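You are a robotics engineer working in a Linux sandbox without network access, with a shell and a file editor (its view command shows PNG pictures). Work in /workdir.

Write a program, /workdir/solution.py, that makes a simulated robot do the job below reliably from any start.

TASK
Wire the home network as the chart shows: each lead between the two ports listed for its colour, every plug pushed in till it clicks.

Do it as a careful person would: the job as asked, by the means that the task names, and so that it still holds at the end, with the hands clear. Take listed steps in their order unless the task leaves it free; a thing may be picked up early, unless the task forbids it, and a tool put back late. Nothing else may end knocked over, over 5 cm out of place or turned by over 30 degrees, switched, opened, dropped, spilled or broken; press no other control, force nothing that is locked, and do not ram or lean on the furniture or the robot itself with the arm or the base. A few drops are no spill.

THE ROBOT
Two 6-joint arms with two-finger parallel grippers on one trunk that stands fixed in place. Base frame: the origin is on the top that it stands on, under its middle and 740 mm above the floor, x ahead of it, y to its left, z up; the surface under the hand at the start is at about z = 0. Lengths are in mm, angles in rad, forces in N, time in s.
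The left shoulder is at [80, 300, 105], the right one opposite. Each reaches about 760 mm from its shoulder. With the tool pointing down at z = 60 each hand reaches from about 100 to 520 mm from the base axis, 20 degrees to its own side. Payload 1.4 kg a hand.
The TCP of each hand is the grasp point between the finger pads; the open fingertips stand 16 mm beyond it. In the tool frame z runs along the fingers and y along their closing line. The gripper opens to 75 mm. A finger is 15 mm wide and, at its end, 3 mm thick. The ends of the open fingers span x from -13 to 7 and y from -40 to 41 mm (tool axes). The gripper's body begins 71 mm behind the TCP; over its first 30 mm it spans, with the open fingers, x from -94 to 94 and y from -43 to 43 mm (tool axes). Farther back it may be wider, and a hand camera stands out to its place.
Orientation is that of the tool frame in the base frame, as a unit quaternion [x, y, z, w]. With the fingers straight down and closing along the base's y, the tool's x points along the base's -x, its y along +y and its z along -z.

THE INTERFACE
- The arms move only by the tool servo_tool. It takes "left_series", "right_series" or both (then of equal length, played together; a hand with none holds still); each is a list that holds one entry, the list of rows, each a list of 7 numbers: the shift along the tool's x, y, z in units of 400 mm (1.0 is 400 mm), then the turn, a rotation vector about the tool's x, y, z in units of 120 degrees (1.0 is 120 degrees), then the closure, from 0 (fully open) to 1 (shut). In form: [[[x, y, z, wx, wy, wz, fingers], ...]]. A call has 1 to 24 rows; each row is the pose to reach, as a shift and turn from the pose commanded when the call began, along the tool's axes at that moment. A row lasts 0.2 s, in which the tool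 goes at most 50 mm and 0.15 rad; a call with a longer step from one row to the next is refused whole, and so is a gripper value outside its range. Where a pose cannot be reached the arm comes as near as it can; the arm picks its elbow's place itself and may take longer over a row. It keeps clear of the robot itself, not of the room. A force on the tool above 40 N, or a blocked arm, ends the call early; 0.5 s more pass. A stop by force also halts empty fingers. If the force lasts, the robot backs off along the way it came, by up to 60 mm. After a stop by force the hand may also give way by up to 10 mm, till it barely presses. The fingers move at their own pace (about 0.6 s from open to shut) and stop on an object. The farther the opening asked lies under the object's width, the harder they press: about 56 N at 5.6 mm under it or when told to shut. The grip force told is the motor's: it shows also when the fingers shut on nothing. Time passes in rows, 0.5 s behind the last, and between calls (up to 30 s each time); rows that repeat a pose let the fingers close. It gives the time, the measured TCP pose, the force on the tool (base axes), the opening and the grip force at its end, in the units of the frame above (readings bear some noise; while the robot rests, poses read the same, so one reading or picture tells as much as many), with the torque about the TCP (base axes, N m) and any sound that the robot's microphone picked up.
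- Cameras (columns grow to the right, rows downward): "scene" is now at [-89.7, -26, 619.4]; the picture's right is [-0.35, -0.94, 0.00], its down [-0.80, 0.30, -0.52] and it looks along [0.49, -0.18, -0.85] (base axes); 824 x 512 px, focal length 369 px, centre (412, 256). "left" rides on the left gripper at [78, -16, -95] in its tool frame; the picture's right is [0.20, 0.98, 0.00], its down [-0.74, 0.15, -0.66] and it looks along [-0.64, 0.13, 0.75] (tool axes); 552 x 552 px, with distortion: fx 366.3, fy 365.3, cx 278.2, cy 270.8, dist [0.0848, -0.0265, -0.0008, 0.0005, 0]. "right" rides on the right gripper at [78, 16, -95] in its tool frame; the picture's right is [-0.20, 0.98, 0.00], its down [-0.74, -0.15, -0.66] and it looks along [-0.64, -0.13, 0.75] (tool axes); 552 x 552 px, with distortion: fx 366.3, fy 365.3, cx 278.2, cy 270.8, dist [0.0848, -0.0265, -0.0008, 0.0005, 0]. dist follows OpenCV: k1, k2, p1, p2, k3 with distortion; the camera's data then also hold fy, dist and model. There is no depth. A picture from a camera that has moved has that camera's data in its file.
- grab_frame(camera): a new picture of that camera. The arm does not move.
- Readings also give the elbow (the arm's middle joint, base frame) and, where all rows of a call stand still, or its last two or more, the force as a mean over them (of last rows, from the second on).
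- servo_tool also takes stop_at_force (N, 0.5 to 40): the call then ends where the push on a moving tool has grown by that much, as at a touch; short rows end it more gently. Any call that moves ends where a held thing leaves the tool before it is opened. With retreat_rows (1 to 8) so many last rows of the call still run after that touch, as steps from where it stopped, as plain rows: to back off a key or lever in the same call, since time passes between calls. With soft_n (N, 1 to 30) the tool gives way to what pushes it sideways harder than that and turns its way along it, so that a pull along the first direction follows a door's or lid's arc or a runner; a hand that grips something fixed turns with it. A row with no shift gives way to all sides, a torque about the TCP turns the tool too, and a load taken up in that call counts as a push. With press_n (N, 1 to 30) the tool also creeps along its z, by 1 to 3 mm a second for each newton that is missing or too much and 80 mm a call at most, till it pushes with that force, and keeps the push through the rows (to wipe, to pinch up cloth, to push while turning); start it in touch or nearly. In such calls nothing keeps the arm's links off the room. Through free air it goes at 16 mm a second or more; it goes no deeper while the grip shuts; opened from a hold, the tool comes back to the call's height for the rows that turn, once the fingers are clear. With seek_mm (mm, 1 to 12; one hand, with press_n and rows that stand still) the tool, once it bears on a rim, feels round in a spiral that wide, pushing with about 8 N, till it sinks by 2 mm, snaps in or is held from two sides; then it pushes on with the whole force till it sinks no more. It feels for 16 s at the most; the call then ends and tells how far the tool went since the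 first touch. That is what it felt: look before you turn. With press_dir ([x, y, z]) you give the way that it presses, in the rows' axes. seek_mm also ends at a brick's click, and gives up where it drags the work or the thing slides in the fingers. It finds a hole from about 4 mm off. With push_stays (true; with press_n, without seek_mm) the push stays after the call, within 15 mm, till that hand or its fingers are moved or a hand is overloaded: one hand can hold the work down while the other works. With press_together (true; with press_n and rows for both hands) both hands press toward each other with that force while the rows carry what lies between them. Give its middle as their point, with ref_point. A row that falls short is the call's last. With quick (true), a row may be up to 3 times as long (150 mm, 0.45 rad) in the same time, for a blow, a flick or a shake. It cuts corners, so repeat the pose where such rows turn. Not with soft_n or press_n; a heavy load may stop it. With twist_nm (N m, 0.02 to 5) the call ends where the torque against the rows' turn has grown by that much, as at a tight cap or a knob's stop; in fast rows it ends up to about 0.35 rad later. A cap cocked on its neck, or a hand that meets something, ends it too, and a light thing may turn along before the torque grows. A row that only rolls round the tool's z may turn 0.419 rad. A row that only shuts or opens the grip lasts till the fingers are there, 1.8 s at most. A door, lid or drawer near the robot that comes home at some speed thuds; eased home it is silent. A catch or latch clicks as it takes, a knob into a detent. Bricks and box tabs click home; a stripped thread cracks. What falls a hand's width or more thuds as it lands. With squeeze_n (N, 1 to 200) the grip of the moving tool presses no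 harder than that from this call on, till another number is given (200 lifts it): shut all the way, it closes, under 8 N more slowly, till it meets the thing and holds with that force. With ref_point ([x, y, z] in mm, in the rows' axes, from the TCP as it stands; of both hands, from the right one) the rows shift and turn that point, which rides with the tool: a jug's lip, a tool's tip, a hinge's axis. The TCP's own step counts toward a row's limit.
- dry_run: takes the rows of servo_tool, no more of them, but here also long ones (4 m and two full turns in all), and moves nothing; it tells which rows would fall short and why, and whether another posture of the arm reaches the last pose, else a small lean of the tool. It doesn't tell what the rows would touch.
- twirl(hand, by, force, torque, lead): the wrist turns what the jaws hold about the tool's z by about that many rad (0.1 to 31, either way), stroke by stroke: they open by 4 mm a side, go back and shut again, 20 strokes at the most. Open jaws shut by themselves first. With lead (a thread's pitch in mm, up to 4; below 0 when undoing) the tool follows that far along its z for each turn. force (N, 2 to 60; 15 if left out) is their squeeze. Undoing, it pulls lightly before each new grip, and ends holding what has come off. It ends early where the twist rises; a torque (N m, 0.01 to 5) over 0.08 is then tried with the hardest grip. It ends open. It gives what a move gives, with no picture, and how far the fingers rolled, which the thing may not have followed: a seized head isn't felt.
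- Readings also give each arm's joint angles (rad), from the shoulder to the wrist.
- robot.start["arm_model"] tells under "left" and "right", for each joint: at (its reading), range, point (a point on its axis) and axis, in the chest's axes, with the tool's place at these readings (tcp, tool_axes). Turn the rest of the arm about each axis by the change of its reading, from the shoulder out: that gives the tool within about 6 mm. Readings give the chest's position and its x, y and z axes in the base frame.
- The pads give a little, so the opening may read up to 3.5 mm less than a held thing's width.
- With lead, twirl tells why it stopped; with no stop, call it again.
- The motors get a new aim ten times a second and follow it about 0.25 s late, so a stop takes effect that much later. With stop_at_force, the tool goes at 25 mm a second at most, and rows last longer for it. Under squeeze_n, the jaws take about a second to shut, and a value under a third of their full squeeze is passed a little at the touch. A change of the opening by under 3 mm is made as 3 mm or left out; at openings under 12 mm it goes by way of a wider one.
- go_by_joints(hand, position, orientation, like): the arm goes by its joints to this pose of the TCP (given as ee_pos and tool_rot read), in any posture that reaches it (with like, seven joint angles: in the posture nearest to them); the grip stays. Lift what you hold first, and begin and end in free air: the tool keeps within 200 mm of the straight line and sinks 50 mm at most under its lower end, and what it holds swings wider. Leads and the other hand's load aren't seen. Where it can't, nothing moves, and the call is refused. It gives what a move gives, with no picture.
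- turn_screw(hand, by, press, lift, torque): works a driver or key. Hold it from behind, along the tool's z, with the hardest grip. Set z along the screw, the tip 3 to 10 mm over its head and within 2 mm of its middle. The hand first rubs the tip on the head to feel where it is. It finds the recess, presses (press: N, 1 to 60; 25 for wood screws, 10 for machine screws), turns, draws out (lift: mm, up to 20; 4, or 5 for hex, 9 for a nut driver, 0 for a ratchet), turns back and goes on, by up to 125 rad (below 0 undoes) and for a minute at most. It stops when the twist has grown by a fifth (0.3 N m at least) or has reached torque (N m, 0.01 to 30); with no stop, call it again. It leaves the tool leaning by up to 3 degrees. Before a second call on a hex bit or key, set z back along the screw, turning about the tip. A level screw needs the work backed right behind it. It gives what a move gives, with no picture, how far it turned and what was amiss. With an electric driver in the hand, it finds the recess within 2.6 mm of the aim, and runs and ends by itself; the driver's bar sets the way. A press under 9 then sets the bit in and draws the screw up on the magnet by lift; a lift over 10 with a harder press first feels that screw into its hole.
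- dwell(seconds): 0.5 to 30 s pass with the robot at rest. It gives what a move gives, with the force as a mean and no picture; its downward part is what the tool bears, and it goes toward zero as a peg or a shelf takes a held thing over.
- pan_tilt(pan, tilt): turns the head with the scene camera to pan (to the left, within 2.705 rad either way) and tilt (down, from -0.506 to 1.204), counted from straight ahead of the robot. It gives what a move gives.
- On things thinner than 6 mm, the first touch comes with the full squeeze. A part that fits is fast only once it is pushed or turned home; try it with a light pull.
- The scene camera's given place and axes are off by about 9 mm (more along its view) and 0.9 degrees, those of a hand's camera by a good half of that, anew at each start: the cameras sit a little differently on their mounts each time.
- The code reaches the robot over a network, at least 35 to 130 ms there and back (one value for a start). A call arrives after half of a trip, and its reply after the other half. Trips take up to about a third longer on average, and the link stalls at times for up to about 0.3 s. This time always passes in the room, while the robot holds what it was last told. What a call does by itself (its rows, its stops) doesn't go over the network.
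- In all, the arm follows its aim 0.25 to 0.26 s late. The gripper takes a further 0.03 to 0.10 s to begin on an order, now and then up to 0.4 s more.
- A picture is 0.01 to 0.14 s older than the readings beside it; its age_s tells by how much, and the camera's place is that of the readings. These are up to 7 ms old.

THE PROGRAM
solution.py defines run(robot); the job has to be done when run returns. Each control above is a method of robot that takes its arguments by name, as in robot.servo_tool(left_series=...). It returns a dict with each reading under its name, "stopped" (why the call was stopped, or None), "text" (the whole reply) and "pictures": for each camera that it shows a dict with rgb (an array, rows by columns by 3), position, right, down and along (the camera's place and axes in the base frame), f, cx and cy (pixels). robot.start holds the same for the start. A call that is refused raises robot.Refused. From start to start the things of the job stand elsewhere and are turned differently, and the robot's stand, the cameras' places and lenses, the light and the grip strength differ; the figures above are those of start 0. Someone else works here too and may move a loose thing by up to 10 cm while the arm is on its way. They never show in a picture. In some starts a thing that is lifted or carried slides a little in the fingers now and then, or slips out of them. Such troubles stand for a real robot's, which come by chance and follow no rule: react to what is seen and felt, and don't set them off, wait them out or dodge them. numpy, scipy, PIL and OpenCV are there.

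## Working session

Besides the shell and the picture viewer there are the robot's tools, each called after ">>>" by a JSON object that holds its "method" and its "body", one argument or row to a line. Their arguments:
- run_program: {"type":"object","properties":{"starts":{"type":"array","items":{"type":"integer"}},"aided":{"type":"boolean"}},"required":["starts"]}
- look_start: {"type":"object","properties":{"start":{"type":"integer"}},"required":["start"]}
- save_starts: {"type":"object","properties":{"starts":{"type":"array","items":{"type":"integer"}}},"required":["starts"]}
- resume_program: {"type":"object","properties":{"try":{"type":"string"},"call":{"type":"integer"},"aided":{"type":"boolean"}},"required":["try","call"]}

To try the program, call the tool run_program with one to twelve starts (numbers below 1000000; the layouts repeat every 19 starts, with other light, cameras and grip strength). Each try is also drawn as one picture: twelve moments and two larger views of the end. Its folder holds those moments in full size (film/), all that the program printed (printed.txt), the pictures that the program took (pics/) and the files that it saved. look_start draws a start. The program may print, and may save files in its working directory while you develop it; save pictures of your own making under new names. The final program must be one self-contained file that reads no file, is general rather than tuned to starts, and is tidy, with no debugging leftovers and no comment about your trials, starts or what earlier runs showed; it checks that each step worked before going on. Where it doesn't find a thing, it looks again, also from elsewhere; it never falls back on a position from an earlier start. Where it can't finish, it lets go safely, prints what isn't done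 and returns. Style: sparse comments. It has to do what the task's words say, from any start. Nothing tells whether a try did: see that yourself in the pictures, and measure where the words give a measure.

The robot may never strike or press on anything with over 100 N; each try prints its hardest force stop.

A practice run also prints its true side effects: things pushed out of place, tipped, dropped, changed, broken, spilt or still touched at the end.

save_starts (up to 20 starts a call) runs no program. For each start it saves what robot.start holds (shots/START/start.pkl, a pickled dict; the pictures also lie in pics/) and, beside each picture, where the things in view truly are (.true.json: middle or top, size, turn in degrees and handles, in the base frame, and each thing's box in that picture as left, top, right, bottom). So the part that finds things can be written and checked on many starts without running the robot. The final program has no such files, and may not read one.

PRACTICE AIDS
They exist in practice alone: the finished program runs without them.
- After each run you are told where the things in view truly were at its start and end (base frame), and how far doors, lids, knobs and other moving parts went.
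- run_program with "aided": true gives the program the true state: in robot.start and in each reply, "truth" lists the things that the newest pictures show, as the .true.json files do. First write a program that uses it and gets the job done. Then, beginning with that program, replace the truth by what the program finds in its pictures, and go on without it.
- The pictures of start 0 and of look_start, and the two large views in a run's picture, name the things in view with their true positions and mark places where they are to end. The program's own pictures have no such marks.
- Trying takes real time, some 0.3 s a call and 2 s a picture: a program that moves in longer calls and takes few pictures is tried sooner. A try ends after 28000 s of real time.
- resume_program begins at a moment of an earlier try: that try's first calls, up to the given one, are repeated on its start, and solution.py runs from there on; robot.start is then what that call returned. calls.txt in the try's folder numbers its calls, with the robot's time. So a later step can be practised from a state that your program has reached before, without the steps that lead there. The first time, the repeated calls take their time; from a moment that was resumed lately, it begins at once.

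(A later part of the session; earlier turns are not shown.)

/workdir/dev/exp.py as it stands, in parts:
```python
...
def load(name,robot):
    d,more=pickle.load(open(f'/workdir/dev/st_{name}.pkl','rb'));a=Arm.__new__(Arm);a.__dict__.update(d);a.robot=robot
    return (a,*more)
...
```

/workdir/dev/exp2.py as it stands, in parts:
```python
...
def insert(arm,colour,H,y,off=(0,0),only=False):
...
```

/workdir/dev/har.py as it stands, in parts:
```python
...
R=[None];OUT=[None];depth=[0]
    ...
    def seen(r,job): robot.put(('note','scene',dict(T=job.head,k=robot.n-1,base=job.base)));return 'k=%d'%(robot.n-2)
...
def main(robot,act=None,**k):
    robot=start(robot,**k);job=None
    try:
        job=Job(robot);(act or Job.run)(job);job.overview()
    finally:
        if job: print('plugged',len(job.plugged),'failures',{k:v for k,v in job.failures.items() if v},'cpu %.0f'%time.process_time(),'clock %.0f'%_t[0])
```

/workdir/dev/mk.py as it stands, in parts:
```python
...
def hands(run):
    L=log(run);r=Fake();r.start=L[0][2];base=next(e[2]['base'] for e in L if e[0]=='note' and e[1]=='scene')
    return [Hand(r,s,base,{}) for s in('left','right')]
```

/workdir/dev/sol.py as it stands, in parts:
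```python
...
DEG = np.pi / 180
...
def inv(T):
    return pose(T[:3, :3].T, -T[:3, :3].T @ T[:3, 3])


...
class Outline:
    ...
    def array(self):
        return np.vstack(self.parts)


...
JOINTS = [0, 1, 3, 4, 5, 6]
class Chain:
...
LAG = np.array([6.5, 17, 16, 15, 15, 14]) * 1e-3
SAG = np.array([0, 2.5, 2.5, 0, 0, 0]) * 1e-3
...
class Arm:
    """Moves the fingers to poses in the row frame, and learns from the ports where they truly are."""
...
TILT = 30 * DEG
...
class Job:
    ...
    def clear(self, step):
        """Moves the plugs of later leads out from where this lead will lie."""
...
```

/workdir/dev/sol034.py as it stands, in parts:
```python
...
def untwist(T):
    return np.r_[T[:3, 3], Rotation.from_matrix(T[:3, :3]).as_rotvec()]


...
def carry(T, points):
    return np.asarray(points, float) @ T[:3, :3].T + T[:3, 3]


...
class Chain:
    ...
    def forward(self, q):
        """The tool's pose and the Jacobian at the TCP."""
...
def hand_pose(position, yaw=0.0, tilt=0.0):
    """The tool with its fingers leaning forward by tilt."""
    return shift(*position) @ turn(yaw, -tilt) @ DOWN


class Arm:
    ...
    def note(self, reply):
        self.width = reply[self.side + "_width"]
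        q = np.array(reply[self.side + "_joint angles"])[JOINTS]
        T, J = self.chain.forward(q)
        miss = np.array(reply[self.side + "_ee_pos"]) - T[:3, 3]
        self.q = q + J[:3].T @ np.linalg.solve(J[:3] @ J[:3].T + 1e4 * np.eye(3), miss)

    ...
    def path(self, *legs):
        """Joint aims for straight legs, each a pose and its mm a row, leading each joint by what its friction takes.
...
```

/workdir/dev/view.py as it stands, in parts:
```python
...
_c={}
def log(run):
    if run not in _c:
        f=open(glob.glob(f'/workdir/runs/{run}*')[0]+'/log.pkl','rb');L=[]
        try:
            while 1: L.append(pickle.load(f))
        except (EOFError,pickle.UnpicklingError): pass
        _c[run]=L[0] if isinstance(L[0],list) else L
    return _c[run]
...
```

```bash
cd /workdir && cat > dev/rs.py <<'E'
# settle residuals from the log (no replay): reconstruct the aim by the rows
import sys;sys.path.insert(0,'/workdir/dev')
import importlib,os
sys.modules['sol']=importlib.import_module('sol034')
import har
from har import *
os.makedirs('/workdir/tmp/'+sys.argv[1],exist_ok=True);os.chdir('/workdir/tmp/'+sys.argv[1])
M=Arm.move;out=[]
def move(s,*t,**k):
    r=M(s,*t,**k)
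    if k.get('settle'):
        d=untwist(inv(s.chain.forward(s.q)[0])@s.chain.forward(s.aim+SAG)[0])
        print(R[0].n-1,s.side[0],np.round((s.aim-s.q+SAG)/LAG,1),'mm',np.round(d[:3],1),flush=True)
    return r
Arm.move=move
try: har.main(None,replay=(sys.argv[1],int(sys.argv[2])),stop=True,out='/dev/null')
except (Handover,StopIteration): pass
E
(python3 dev/rs.py 034_start38 480 > tmp/38.txt 2>&1 &  python3 dev/rs.py 034_start48 620 > tmp/48.txt 2>&1; wait); awk 'NR%2' tmp/38.txt | head -16; awk 'NR%2' tmp/48.txt | head -16; grep -n -E "SHORT|regain" runs/034_start48/trace.txt | head -4 | cut -c1-200
```

```text
154 r [ 0.2 -0.5  0.6 -0.6 -0.2  0.1] mm [-0.2  1.1 -1.3]
203 r [ 0.  -0.4  0.6 -0.4 -0.1 -0.1] mm [ 1.2 -0.2 -0.5]
286 r [ 0.4  0.2  0.2 -0.   0.2  0.3] mm [1.5 0.5 0.8]
371 r [-0.2  0.1  0.3 -0.4  0.  -0.2] mm [ 1.1 -0.3  1. ]
420 r [ 0.3  0.8 -1.  -0.1  0.2  0.4] mm [-1.3  4.4  0.1]
460 r [ 0.4 -0.2  0.3 -0.1 -0.1 -0. ] mm [ 0.5  1.6 -0. ]
527 r [-0.6 -0.1 -0.1 -0.2 -0.5 -0.1] mm [-1.8 -0.8 -0.6]
592 r [-0.4 -0.2  0.1  0.  -0.3 -0.4] mm [-0.3 -0.7 -0.6]
641 r [-0.4 -0.3  0.   0.5 -0.3 -0.2] mm [ 0.8  0.8 -1.6]
696 r [-0.5 -0.1 -0.3  0.3 -0.4 -0.3] mm [-1.5 -0.3 -1.1]
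787 l [ 0.2 -0.6  0.7 -0.7 -0.2 -0.2] mm [ 0.5 -0.4 -1. ]
859 l [ 0.4 -0.3  0.5 -0.4  0.2  0.1] mm [ 0.7  0.4 -0.1]
926 l [-0.3 -0.5  0.8 -0.6 -0.2  0. ] mm [ 1.4  0.2 -0.9]
1033 l [ 0.5 -0.2  0.3  0.2 -0.5  0.4] mm [-1.6 -2.6  0.6]
plugged 15 failures {'red': 1} cpu 24 clock 842
161 r [ 0.1 -0.7  0.8 -0.6 -0.1 -0.1] mm [ 0.3 -0.7 -1.6]
461 r [ 0.  -0.4  0.1 -0.2 -0.1 -0. ] mm [-0.9  0.7 -1.7]
572 r [ 0.2 -0.7  0.6 -0.2  0.   0. ] mm [ 0.2 -1.5 -1.6]
597 r [ 0.2 -0.3  0.4  0.1  0.2 -0. ] mm [ 0.6 -1.7 -0.7]
666 r [ 0.4 -0.3  0.3 -0.1  0.2 -0.1] mm [ 0.4  0.4 -0.8]
791 r [-0.4 -0.1  0.1 -0.  -0.1  0. ] mm [ 0.2 -0.5 -0.1]
795 r [ 0.1  0.1 -0.3  0.9 -0.1  0.1] mm [ 1.7  1.  -0.7]
945 r [ 0.6 -1.1 -0.6  0.5 -1.5  0.1] mm [-3.5  3.9 -7. ]
1002 r [ 0.8 -0.8 -0.8  0.8 -1.4  0.5] mm [-3.7  4.1 -6.1]
1040 r [ 1.  -0.5 -0.6  0.5 -1.5  0.7] mm [-6.8  2.9 -2.1]
1143 r [ 0.5 -0.8 -1.3  1.3 -1.   0.2] mm [-3.1  4.2 -8. ]
1179 r [ 0.6 -1.  -0.5  0.5 -0.7  0.9] mm [-6.6  3.4 -4.2]
1215 r [-0.1 -0.6 -1.2  1.1  0.3 -0.5] mm [-6.3  1.7 -5.8]
1322 l [-0.2  0.1 -0.5  0.1 -0.2 -0.2] mm [-0.6 -1.3 -0.7]
1425 r [ 0.6 -1.2 -0.9  1.  -0.4  0. ] mm [-2.   2.5 -9.4]
1509 r [ 0.3 -0.7 -1.1  0.6 -0.6 -0.2] mm [-0.6  3.3 -8.3]
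177: 914  423   regain R
179: 916  429    regain R
411:1532  945     regain R
414:1536  954    regain R
```

```bash
cd /workdir && cat solution.py && cp -r src src_old7 && cat > dev/x35.py <<'E'
import har
from har import *
def act(job):
    h=job.hands[1];r=job.robot
    def survey(tag):
        res=[]
        for x,y,yaw in [(-80,-400,0),(-60,-100,30),(-160,-200,-40),(-40,-300,10),(-150,-50,70)]:
            h.move(hand_pose((x,y,70),yaw*DEG,TILT),settle=True)
            d=h.chain.forward(h.aim+SAG)[0]@inv(h.chain.forward(h.q)[0]);p=h.chain.forward(h.q)[0][:3,3]
            res.append(np.r_[carry(d,p)-p,untwist(d)[3:]*1000])
        print(tag);print(np.round(res,1))
    def sync():
        T=h.chain.forward(h.aim)[0];t=r.last['clock'];q=h.q.copy()
        like=np.zeros(7);like[JOINTS]=h.aim
        rep=r.go_by_joints(hand='right',position=T[:3,3].tolist(),orientation=Rotation.from_matrix(T[:3,:3]).as_quat().tolist(),like=like.tolist())
        h.note(rep);print('sync',rep['clock']-t,rep['stopped'],np.round((h.q-q)*1000),np.round((h.aim-h.q)/LAG,1),[k for k in rep if k[:4] not in('left','righ')])
    survey('initial');sync();survey('synced')
    h.move(hand_pose((-150,-300,90),0,TILT))
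    sh=h.base[:3,:3]@h.chain.points[0]+h.base[:3,3]
    try: h.move(hand_pose((sh[0]+170,sh[1],40),0,TILT))
    except Mishap as e: print(e)
    print(r.last['text'][-420:-130])
    h.move(hand_pose((-100,-300,90),0,TILT))
    survey('after short');sync();survey('synced')
def run(robot): har.main(robot,act)
E
printf 'import sys\nsys.path.insert(0,"/workdir/dev")\nfrom x35 import run\n' > solution.py
```

```text
import sys
sys.path.insert(0,'/workdir/dev')
import har
def run(robot): har.main(robot)
```

>>> {"method": "run_program", "body": {
  "starts": [0]
}}

```text
start 0: the program ran to its end; ended at 136 s after 47 calls; force stops 0; side effects: none; picture: runs/035_start0/film.png
truly, at the start (base frame, mm): red patch lead middle [334.0, 148.0, 3.0]; red plug middle [429.0, 173.0, 6.0], turned -87.0 degrees; red plug middle [431.0, 133.0, 6.0], turned -87.0 degrees; yellow patch lead middle [327.0, 272.0, 3.0]; yellow plug middle [419.0, 305.0, 6.0], turned -83.0 degrees; yellow plug middle [424.0, 265.0, 6.0], turned -83.0 degrees; green patch lead middle [349.0, -147.0, 3.0]; green plug middle [441.0, -82.0, 6.0], turned -65.0 degrees; green plug middle [458.0, -118.0, 6.0], turned -65.0 degrees; orange patch lead middle [284.0, 70.0, 3.0]; orange plug middle [396.0, 84.0, 6.0], turned -93.0 degrees; orange plug middle [394.0, 44.0, 6.0], turned -93.0 degrees; blue patch lead middle [275.0, 3.0, 3.0]; blue plug middle [388.0, 8.0, 6.0], turned -98.0 degrees; blue plug middle [383.0, -32.0, 6.0], turned -98.0 degrees; pink patch lead middle [210.0, -282.0, 3.0]
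truly, at the end (base frame, mm): red patch lead middle [334.0, 148.0, 3.0]; red plug middle [429.0, 173.0, 6.0], turned -87.0 degrees; red plug middle [431.0, 133.0, 6.0], turned -87.0 degrees; yellow patch lead middle [327.0, 272.0, 3.0]; yellow plug middle [419.0, 305.0, 6.0], turned -83.0 degrees; yellow plug middle [424.0, 265.0, 6.0], turned -83.0 degrees; green patch lead middle [349.0, -147.0, 3.0]; green plug middle [441.0, -82.0, 6.0], turned -65.0 degrees; green plug middle [458.0, -118.0, 6.0], turned -65.0 degrees; orange patch lead middle [284.0, 70.0, 3.0]; orange plug middle [396.0, 84.0, 6.0], turned -93.0 degrees; orange plug middle [394.0, 44.0, 6.0], turned -93.0 degrees; blue patch lead middle [275.0, 3.0, 3.0]; blue plug middle [388.0, 8.0, 6.0], turned -98.0 degrees; blue plug middle [383.0, -32.0, 6.0], turned -98.0 degrees; pink patch lead middle [210.0, -282.0, 3.0]
initial
[[-0.5  0.5  1.2  1.  -9.2  0.2]
 [-1.8 -2.2 -1.  -5.3  6.1 -1.2]
 [-0.1 -0.9  0.3  1.2 -2.1 -5.9]
 [-0.3 -0.6 -0.   1.6  1.2  3.5]
 [-0.4 -1.2  1.7  4.3 -1.4  3.9]]
sync 0.7999999999999972 None [-0.  0. -0. -0.  0. -0.] [-0.5 -0.6  0.   0.2 -0.4 -0.4] ['stopped', 'text', 'clock', 'chest position', 'chest axes', 'head pan, tilt', 'pictures']
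synced
[[-3.   0.2 -0.2  4.7  3.3 -0.9]
 [-2.5 -1.2 -0.4 -3.6  4.5  0.6]
 [-1.5 -1.3 -0.4 -0.9  5.6 -5.8]
 [-2.3 -0.8  1.   2.4  1.7  1. ]
 [-0.8 -1.   0.1  1.1  2.3  1.2]]
s: [-0.002, -0.548, 0.0, 2.492, 0.656, 1.578, -0.054]
right_elbow: [-56.8, -300.0, 330.0]
right hand out of reach, approached as far as the arm can: row 3 (row 3: the arm would meet the robot's body; short by 8.0 mm and 0.0 rad)
right joints allow a turn about the tool's z of: [2.269, -2.0
after short
[[-53.1   1.3 -26.3   3.6   0.4   6.6]
 [-52.3  -0.7 -21.3   1.2  -5.    0.1]
 [-55.1   0.5 -23.4   0.8  -1.7  -2.8]
 [-53.9  -5.2 -28.5 -14.6   4.6  -7.3]
 [-52.5   1.2 -22.    5.5  -3.1   0.5]]
sync 0.9000000000000057 None [  85. -131.  262. -121.   21.   67.] [ 0.3 -1.4  0.9 -2.4  1.   1.1] ['stopped', 'text', 'clock', 'chest position', 'chest axes', 'head pan, tilt', 'pictures']
synced
[[-2.1 -0.1 -0.5  2.   2.8  0.8]
 [-0.4 -1.4  2.  -1.3 -1.3 -1.1]
 [-1.  -2.4 -0.6 -3.   2.3 -4.7]
 [-2.3 -2.  -0.4  1.5  4.9  2.7]
 [-1.5 -0.6 -0.3  1.6  1.9  6.9]]
plugged 0 failures {} cpu 8 clock 82
```

```bash
cd /workdir/dev && cat > sh.py <<'E'
from view import *
from sol import *
import view,re
np.set_printoptions(precision=2,suppress=True,linewidth=200)
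out=[]
for d in sorted(glob.glob('/workdir/runs/03[3-9]_*')):
    run=d.split('/')[-1]
    if not os.path.exists(d+'/log.pkl'): continue
    L=log(run);st=L[0][2]
    ch={s:Chain(st['arm_model'][s],np.array(st['chest position'])) for s in('left','right')}
    for k,e in enumerate(L):
        if e[0]=='servo_tool' and 'text' in e[2]:
            s=list(e[1])[0].split('_')[0];n=len(e[1][s+'_series'][0]);q=np.array(e[2][s+'_joint angles'])[JOINTS]
            m=re.search(r"reach, approached.*",e[2]['text'])
            out.append((run,k,s,q,n,m.group(0) if m else ''))
    view._c.clear()
pickle.dump((out,ch),open('/workdir/tmp/sh.pkl','wb'))
E
python3 sh.py; python3 - <<'E'
import pickle,re
from sol import *
np.set_printoptions(precision=2,suppress=True,linewidth=200)
out,ch=pickle.load(open('/workdir/tmp/sh.pkl','rb'));seen=[]
for run,k,s,q,n,t in out:
    if "robot's body" in t and max(map(int,re.findall(r'row (\d+)',t)))>=n-2:
        c=ch[s];T=c.forward(q)[0];P=carry(T,[(0,0,0),(78,16 if s=='right' else -16,-95),(0,0,-150),(0,0,-250)])
        if any(np.abs(q-x).max()<0.08 for x in seen): continue
        seen.append(q)
        print(run[9:],k,s[0],q,np.round(P[0]-c.points[0]*(1,1,0)),np.round(np.linalg.norm(P-c.points[0]-(0,0,25),axis=1)))
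print(ch['right'].points,ch['right'].limits.T,ch['right'].tool)
E
```

```text
39 10511 r [ 1.51  0.1   2.2   0.25  1.47 -0.1 ] [ 10. 368.  28.] [373. 250. 290. 270.]
39 10600 l [ 1.38 -0.1   2.    1.11  1.81  1.39] [  48. -265.  100.] [269. 293. 297. 351.]
42 1783 l [1.44 0.19 2.06 0.36 1.88 0.42] [  85. -374.   31.] [388. 291. 317. 304.]
42 5479 l [ 0.65 -0.6   2.35  0.99  1.58 -0.02] [ 142. -103.  101.] [176.  96. 190. 254.]
42 5501 l [ 0.27 -0.72  2.6   0.85  1.32 -0.69] [154. -57.  51.] [169.  82. 144. 201.]
42 6920 r [1.38 0.17 2.05 0.87 2.15 1.59] [114. 292.  26.] [319. 331. 310. 342.]
45 716 r [ 0.56 -0.55  2.68  0.49  1.68  0.16] [178.  98.  21.] [215. 100. 144. 169.]
48 3991 l [-0.38 -0.54  2.44  0.79  1.41 -0.28] [194.  62.  75.] [204.  98. 183. 230.]
51 166 r [1.42 0.12 1.88 1.03 2.09 1.37] [ 92. 308.  80.] [322. 323. 328. 368.]
[[  60.  -300.    64.2]
 [  80.  -299.8  105.1]
 [ 195.8 -298.7  342.4]
 [ 447.4 -296.3  360.6]
 [ 485.  -296.   285.6]
 [ 444.6 -295.9  251.3]] [[-2.58 -1.54  0.03 -1.54  0.03 -2.06]
 [ 3.02  2.06  3.05  1.54  3.11  2.06]] [[  -1.      0.     -0.03  397.4 ]
 [   0.      1.      0.01 -294.2 ]
 [   0.03    0.01   -1.    121.5 ]
 [   0.      0.      0.      1.  ]]
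```

```bash
cd /workdir; wc -l src/*; cat src/a_geom.py src/e_kin.py src/f_arm.py
```

```text
  150 src/a_geom.py
  203 src/b_edges.py
   56 src/c_fingers.py
  327 src/d_plugs.py
   43 src/e_kin.py
  198 src/f_arm.py
  397 src/g_hand.py
  386 src/h_task.py
 1760 total
"""Wires the home network: nine leads, each between the two ports that the chart lists.

Lengths are in mm. Poses are 4x4 matrices. The row frame stands on the table under the middle
of the switch's face: x into the devices, y to the left, z up. A plug's frame is at the tip of
its nose: x the way it points, z toward its latch.
"""
from contextlib import contextmanager, suppress

import cv2
import numpy as np
from scipy.ndimage import gaussian_filter1d
from scipy.spatial.transform import Rotation

CHART = {
    "red": ("modem LAN", "firewall WAN"),
    "yellow": ("firewall LAN", "switch 1"),
    "green": ("switch 3", "panel B"),
    "orange": ("switch 4", "panel A"),
    "blue": ("switch 5", "panel D"),
    "pink": ("switch 6", "panel E"),
    "purple": ("switch 7", "panel C"),
    "teal": ("switch 8", "server LAN"),
    "black": ("server USB", "backup USB"),
}

# The equipment: each port's y, and each device's left and right y, height and colour.
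PORTS = {
    "modem LAN": 289.8, "firewall WAN": 215.4, "firewall LAN": 179.1,
    **{f"switch {i + 1}": 109.2 - 31.2 * i for i in range(8)},
    **{f"panel {c}": -173.0 - 31.2 * i for i, c in enumerate("ABCDE")},
    "server LAN": -360.8, "server USB": -397.1, "backup USB": -467.8,
}
DEVICES = {
    "modem": (322.8, 256.0, 54.4, (215, 215, 215)),
    "firewall": (245.9, 147.9, 54.4, (190, 35, 35)),
    "switch": (137.7, -138.0, 54.3, (30, 70, 160)),
    "panel": (-148.3, -322.6, 54.3, (30, 30, 32)),
    "server": (-332.9, -425.0, 83.2, (115, 120, 128)),
    "backup": (-435.6, -499.0, 54.1, (200, 200, 205)),
}
PORT_Z = 27.5
PORT_FRAME = (18.7, 16.8)
PORT_HOLE = {False: (13.0, 9.0), True: (13.1, 5.5)}

DEG = np.pi / 180


def unit(v):
    v = np.asarray(v, float)
    return v / np.maximum(np.linalg.norm(v, axis=-1, keepdims=True), 1e-12)


def pose(rot=None, pos=(0, 0, 0)):
    T = np.eye(4)
    if rot is not None:
        T[:3, :3] = rot
    T[:3, 3] = pos
    return T


def shift(x=0.0, y=0.0, z=0.0):
    return pose(None, (x, y, z))


def twist(v):
    """The pose of a six-vector: shift, then rotation vector."""
    return pose(cv2.Rodrigues(np.asarray(v[3:6], float))[0], v[:3])


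def untwist(T):
    return np.r_[T[:3, 3], Rotation.from_matrix(T[:3, :3]).as_rotvec()]


def turn(yaw=0.0, pitch=0.0, roll=0.0):
    return pose(Rotation.from_euler("ZYX", [yaw, pitch, roll]).as_matrix())


def angles(T):
    return Rotation.from_matrix(T[:3, :3]).as_euler("ZYX")


def inv(T):
    return pose(T[:3, :3].T, -T[:3, :3].T @ T[:3, 3])


def carry(T, points):
    return np.asarray(points, float) @ T[:3, :3].T + T[:3, 3]


def wrap(a):
    return (a + np.pi) % (2 * np.pi) - np.pi


def sample(image, uv):
    flat = np.asarray(uv, np.float32).reshape(-1, uv.shape[-2], 2)
    out = cv2.remap(image, flat, None, cv2.INTER_LINEAR, borderMode=cv2.BORDER_REPLICATE)
    return out.reshape(uv.shape[:-1] + image.shape[2:])


class View:
    """A picture, turned upright, with its lens and the camera's pose in the frame in use."""

    def __init__(self, picture):
        self.rgb = np.asarray(picture["rgb"])
        self.size = np.array(self.rgb.shape[1::-1])
        self.focal = np.array([picture["f"], picture.get("fy", picture["f"])], float)
        self.centre = np.array([picture["cx"], picture["cy"]], float)
        self.dist = np.array(picture.get("dist", np.zeros(5)), float)
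        axes = np.array([picture["right"], picture["down"], picture["along"]], float).T
        self.on_hand = "dist" in picture
        if self.on_hand:
            self.rgb = self.rgb[::-1, ::-1]
            self.centre = self.size - 1 - self.centre
            self.dist = self.dist * [1, 1, -1, -1, 1]
            axes = axes * [-1, -1, 1]
        self.rgb = np.ascontiguousarray(self.rgb, np.float32)
        self.told = pose(Rotation.from_matrix(axes).as_matrix(), picture["position"])
        self.T = self.told
        self.hidden = np.zeros(self.rgb.shape[:2], np.uint8)

    def pixels(self, X):
        depth = np.maximum(X[..., 2], 1.0)
        x, y = X[..., 0] / depth, X[..., 1] / depth
        k1, k2, p1, p2, k3 = self.dist
        r2 = np.minimum(x * x + y * y, 1.6)
        gain = 1 + r2 * (k1 + r2 * (k2 + r2 * k3))
        u = x * gain + 2 * p1 * x * y + p2 * (r2 + 2 * x * x)
        v = y * gain + 2 * p2 * x * y + p1 * (r2 + 2 * y * y)
        return np.stack([u, v], -1) * self.focal + self.centre

    def project(self, points):
        return self.pixels(carry(inv(self.T), points))

    def on_plane(self, uv, z):
        K = np.array([[self.focal[0], 0, self.centre[0]], [0, self.focal[1], self.centre[1]], [0, 0, 1]])
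        xy = cv2.undistortPoints(np.asarray(uv, float).reshape(-1, 1, 2), K, self.dist)[:, 0]
        rays = np.c_[xy, np.ones(len(xy))] @ self.T[:3, :3].T
        return self.T[:3, 3] + rays * ((z - self.T[2, 3]) / np.minimum(rays[:, 2], -1e-3))[:, None]

    def shows(self, uv, margin=3):
        inside = ((uv > margin) & (uv < self.size - 1 - margin)).all(-1)
        at = np.clip(np.round(uv), 0, self.size - 1).astype(int)
        return inside & (self.hidden[at[..., 1], at[..., 0]] == 0)

    def hide(self, X):
        """Marks what lies behind the hull of these points, given in the camera's frame."""
        if X[:, 2].min() > 10:
            hull = cv2.convexHull(np.round(np.clip(self.pixels(X), -4000, 4000)).astype(np.int32))
            cv2.fillConvexPoly(self.hidden, hull, 1)
            cv2.polylines(self.hidden, [hull], True, 1, 2)


# ---------------------------------------------------------------- kinematics

JOINTS = [0, 1, 3, 4, 5, 6]


class Chain:
    def __init__(self, model, chest):
        self.at = np.array(model["at"])[JOINTS]
        self.points = np.array(model["point"])[JOINTS] + chest
        self.axes = unit(np.array(model["axis"])[JOINTS])
        self.limits = np.array(model["range"])[JOINTS]
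        self.tool = pose(Rotation.from_matrix(np.array(model["tool_axes"]).T).as_matrix(), model["tcp"] + chest)

    def forward(self, q):
        """The tool's pose and the Jacobian at the TCP."""
        T, axes, points = np.eye(4), [], []
        for axis, point, angle in zip(self.axes, self.points, q - self.at):
            axes.append(T[:3, :3] @ axis)
            points.append(carry(T, point))
            rot = cv2.Rodrigues(axis * angle)[0]
            T = T @ pose(rot, point - rot @ point)
        T = T @ self.tool
        axes = np.array(axes)
        return T, np.vstack([np.cross(axes, T[:3, 3] - np.array(points)).T, axes.T])

    def inverse(self, T, q, zeros):
        """The joint angles for a pose, and how far they fall short of it."""
        scale = np.array([1, 1, 1, 60, 60, 60.0])
        for _ in range(50):
            now, J = self.forward(q + zeros)
            miss = scale * np.r_[T[:3, 3] - now[:3, 3], Rotation.from_matrix(T[:3, :3] @ now[:3, :3].T).as_rotvec()]
            if np.linalg.norm(miss) < 0.01:
                break
            J = J * scale[:, None]
            step = np.linalg.solve(J.T @ J + 20 * np.eye(6), J.T @ miss)
            J = J * (q != np.where(step < 0, *self.limits.T))
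            step = np.linalg.solve(J.T @ J + 20 * np.eye(6), J.T @ miss)
            if np.abs(step).max() < 1e-5:
                break
            q = np.clip(q + step * min(1, 0.4 / np.abs(step).max()), *self.limits.T)
        return q, np.linalg.norm(miss)


# ---------------------------------------------------------------- an arm

# How far friction and weight hold each joint off its aim, and the joints' springs (N mm a rad).
LAG = np.array([6.5, 17, 16, 15, 15, 14]) * 1e-3
SAG = np.array([0, 2.5, 2.5, 0, 0, 0]) * 1e-3
SHAKE = LAG * [1, 1, -1, -1, 1, 1]
STIFFNESS = np.array([80, 80, 80, 11, 11, 11]) * 1e3
OPEN = 75.0
DOWN = pose(np.diag([-1.0, 1.0, -1.0]))
# Spreads of the base's place, the joints' zeros, the tool's place and a part that changes from pose to pose.
DOUBT = np.r_[14, 8, 3, 0.005, 0.005, 0.025, [0.035] * 6, [1.0] * 3, [0.008] * 3, [1.3] * 3, [0.005] * 3]
PLAY = np.r_[[0.7] * 3, [0.003] * 3]
STRAIN = np.r_[[2.0] * 3, [0.008] * 3]


class Mishap(Exception):
    """A step that did not work."""


def hand_pose(position, yaw=0.0, tilt=0.0):
    """The tool with its fingers leaning forward by tilt."""
    return shift(*position) @ turn(yaw, -tilt) @ DOWN


class Arm:
    """Moves the fingers to poses in the row frame, and learns from the ports where they truly are."""

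    def __init__(self, robot, side, base, plugged):
        self.robot, self.side, self.base, self.plugged = robot, side, base, plugged
        self.chain = Chain(robot.start["arm_model"][side], np.array(robot.start["chest position"]))
        self.note(robot.start)
        self.aim = self.q.copy()
        self.opening, self.clicked, self.stopped = OPEN, False, False
        self.held, self.colour = None, None
        self.told_mount = inv(self.chain.forward(self.q)[0]) @ View(robot.start["pictures"][side]).told
        self.mount = self.told_mount
        self.error, self.doubt = np.zeros(24), np.diag(DOUBT ** 2)
        self.sighted_at = self.tool()

    def note(self, reply):
        self.width = reply[self.side + "_width"]
        q = np.array(reply[self.side + "_joint angles"])[JOINTS]
        T, J = self.chain.forward(q)
        miss = np.array(reply[self.side + "_ee_pos"]) - T[:3, 3]
        self.q = q + J[:3].T @ np.linalg.solve(J[:3] @ J[:3].T + 1e4 * np.eye(3), miss)

    def listen(self, reply):
        self.clicked |= any(sound in str(reply.get("heard")) for sound in ("snap", "click"))

    def tool(self, q=None, error=None):
        q, e = self.q if q is None else q, self.error if error is None else error
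        return twist(e[:6]) @ self.base @ self.chain.forward(q + e[6:12])[0] @ twist(e[12:18] + e[18:])

    def joints(self, tool, near=None):
        """The readings at which the fingers are at this pose, and how far they fall short."""
        e = self.error
        T = inv(twist(e[:6]) @ self.base) @ tool @ inv(twist(e[12:18] + e[18:]))
        return self.chain.inverse(T, self.q if near is None else near, e[6:12])

    def reaches(self, tool, spare=0.04):
        """Whether the arm can take this pose, with so much to spare in its joints and clear of its own shoulder."""
        q, short = self.joints(tool, self.chain.at)
        room = np.minimum(q - self.chain.limits[:, 0], self.chain.limits[:, 1] - q).min()
        parts = carry(self.chain.forward(q)[0], [(0, 0, 0), self.told_mount[:3, 3], (0, 0, -150), (0, 0, -250)])
        gaps = np.linalg.norm(parts - self.chain.points[0] - (0, 0, 25), axis=1)
        return short < 0.5 and room > spare and (gaps > (175, 106, 130, 130)).all()

    def rows(self, aims):
        origin, closure = inv(self.chain.forward(self.aim)[0]), float(np.clip(1 - self.opening / OPEN, 0, 1))
        units = [400] * 3 + [120 * DEG] * 3
        return [[*map(float, untwist(origin @ self.chain.forward(q)[0]) / units), closure] for q in aims]

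    def play(self, aims):
        """Sends joint aims as rows, in as many calls as they need. False if a call was stopped."""
        aims = self.spaced(aims)
        for first in range(0, len(aims), 24):
            part = aims[first:first + 24]
            try:
                reply = self.robot.servo_tool(**{self.side + "_series": [self.rows(part)]})
            except self.robot.Refused as refusal:
                raise Mishap("a move was refused") from refusal
            self.note(reply)
            self.listen(reply)
            if reply["stopped"]:
                self.aim, self.stopped = self.q.copy(), True
                return False
            self.aim = part[-1]
        return True

    def path(self, *legs):
        """Joint aims for straight legs, each a pose and its mm a row, leading each joint by what its friction takes.

        Gives the aims, and the angles that the joints should then have.
        """
        here, q = self.tool(), self.q
        lead = np.clip(self.aim - q + SAG, -LAG, LAG)
        aims, run = [], np.zeros(6)
        for target, pace in legs:
            way, spin = target[:3, 3] - here[:3, 3], untwist(inv(here) @ target)[3:]
            count = int(max(np.linalg.norm(way) / pace, np.linalg.norm(spin) / min(0.09, pace / 200))) + 1
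            for k in np.arange(1, count + 1) / count:
                tool = shift(*k * way) @ here @ twist(np.r_[0, 0, 0, k * spin])
                step, short = self.joints(tool, q)
                if short > 0.5:
                    step, short = min((step, short), self.joints(tool, self.chain.at), key=lambda pair: pair[1])
                if short > (15 if k == 1 and target is legs[-1][0] else 40):
                    raise Mishap("out of reach")
                run = np.where(run * (step - q) < 0, 0, run) + step - q
                lead = np.where(np.abs(run) > 0.002, np.sign(run) * LAG, lead)
                aims.append(np.clip(step + lead - SAG, *self.chain.limits.T))
                q = step
            here = target
        return aims, q

    def move(self, *targets, pace=30.0, rest=2, settle=False):
        """Goes through these poses. To settle, a fading shake lets the joints slip to the middle of their friction's band."""
        aims, q = self.path(*[(target, pace) for target in targets])
        if settle:
            aims += [q - SAG + SHAKE * a * (-1) ** k for k, a in enumerate(np.linspace(1.9, 0.7, 8))] + [q - SAG]
        else:
            aims += aims[-1:] * rest
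        return self.play(aims)

    def regain(self):
        """After a stop the robot's aim is not known. In free air, it is where the joints settle."""
        self.stopped = False
        self.play([self.aim + SHAKE * a * (-1) ** k for k, a in enumerate(np.linspace(2.2, 0.6, 12))] + [self.aim] * 2)
        self.aim = self.q - SAG

    def bearing(self, q, wrench):
        """How far the aims lie off the angles q for the held plug to press with this force and torque at its nose."""
        T, J = self.chain.forward(q + self.error[6:12])
        nose = T[:3, :3] @ self.held[:3]
        force, torque = nose[:, :3] @ wrench[:3], nose[:, :3] @ wrench[3:]
        return J.T @ np.r_[force, np.cross(nose[:, 3], force) + torque] / STIFFNESS

    def spaced(self, aims):
        """The aims with more between them where a row would be too long."""
        out, last = [], self.aim
        for q in aims:
            d = untwist(inv(self.chain.forward(last)[0]) @ self.chain.forward(q)[0])
            count = int(max(np.linalg.norm(d[:3]) / 45, np.linalg.norm(d[3:]) / 0.135)) + 1
            out += [last + (q - last) * (k + 1) / count for k in range(count)]
            last = q
        return out

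    def grip(self, opening, rows=3):
        self.opening = opening
        self.play([self.aim] * rows)

    def picture(self):
        reply = self.robot.grab_frame(camera=self.side)
        self.listen(reply)
        view = View(reply["pictures"][self.side])
        view.T = self.tool() @ self.mount
        hide_fingers(view, self.mount, self.width)
        balance(view)
        return view

    def look(self, learn=True):
        """A picture from the hand, placed by the ports where they show."""
        view = self.picture()
        for port, colour in self.plugged.items():
            hide_plug(view, colour, seat(port, shape_of(colour).nose[0]))
        clear = view.hidden.copy()
        if self.held is not None:
            hide_plug(view, self.colour, self.tool() @ self.held)
        view.placed = self.sight(view, learn)
        view.hidden = clear
        return view

    def expect(self):
        """How the errors show in the tool's pose, and the spread of that pose."""
        here = self.tool()
        keep = np.r_[np.ones(18), [np.exp(-np.linalg.norm(here[:3, 3] - self.sighted_at[:3, 3]) / 120)] * 6]
        self.error = self.error * keep
        self.doubt = self.doubt * np.outer(keep, keep) + np.diag((1 - keep ** 2) * DOUBT ** 2)
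        self.sighted_at = here = self.tool()
        H = np.array([untwist(inv(here) @ self.tool(error=self.error + 1e-5 * e)) / 1e-5 for e in np.eye(24)]).T
        return H, H @ self.doubt @ H.T + np.diag(PLAY ** 2)

    def sight(self, view, learn=True, start=None):
        """Sets the view's pose by the ports that it shows, and learns from that unless the arm is strained."""
        H, spread = self.expect()
        view.T = self.tool() @ self.mount
        loose = spread if learn else spread + np.diag(STRAIN ** 2)
        T, info, ports, cases = fit_row(view, view.T if start is None else start, view.T, loose, inv(self.mount),
                                        [4, 3, 2, 1.5], 13 if start is None else 4)
        if ports.sum() < max(8, 0.45 * len(ports)) or ports.sum() + cases.sum() < 24:
            return False
        if learn:
            gain = self.doubt @ H.T @ np.linalg.inv(spread)
            self.error = self.error + gain @ untwist(inv(self.tool()) @ T @ inv(self.mount))
            self.doubt = self.doubt - gain @ (spread - np.linalg.inv(info)) @ gain.T
        view.T = T
        return True
```

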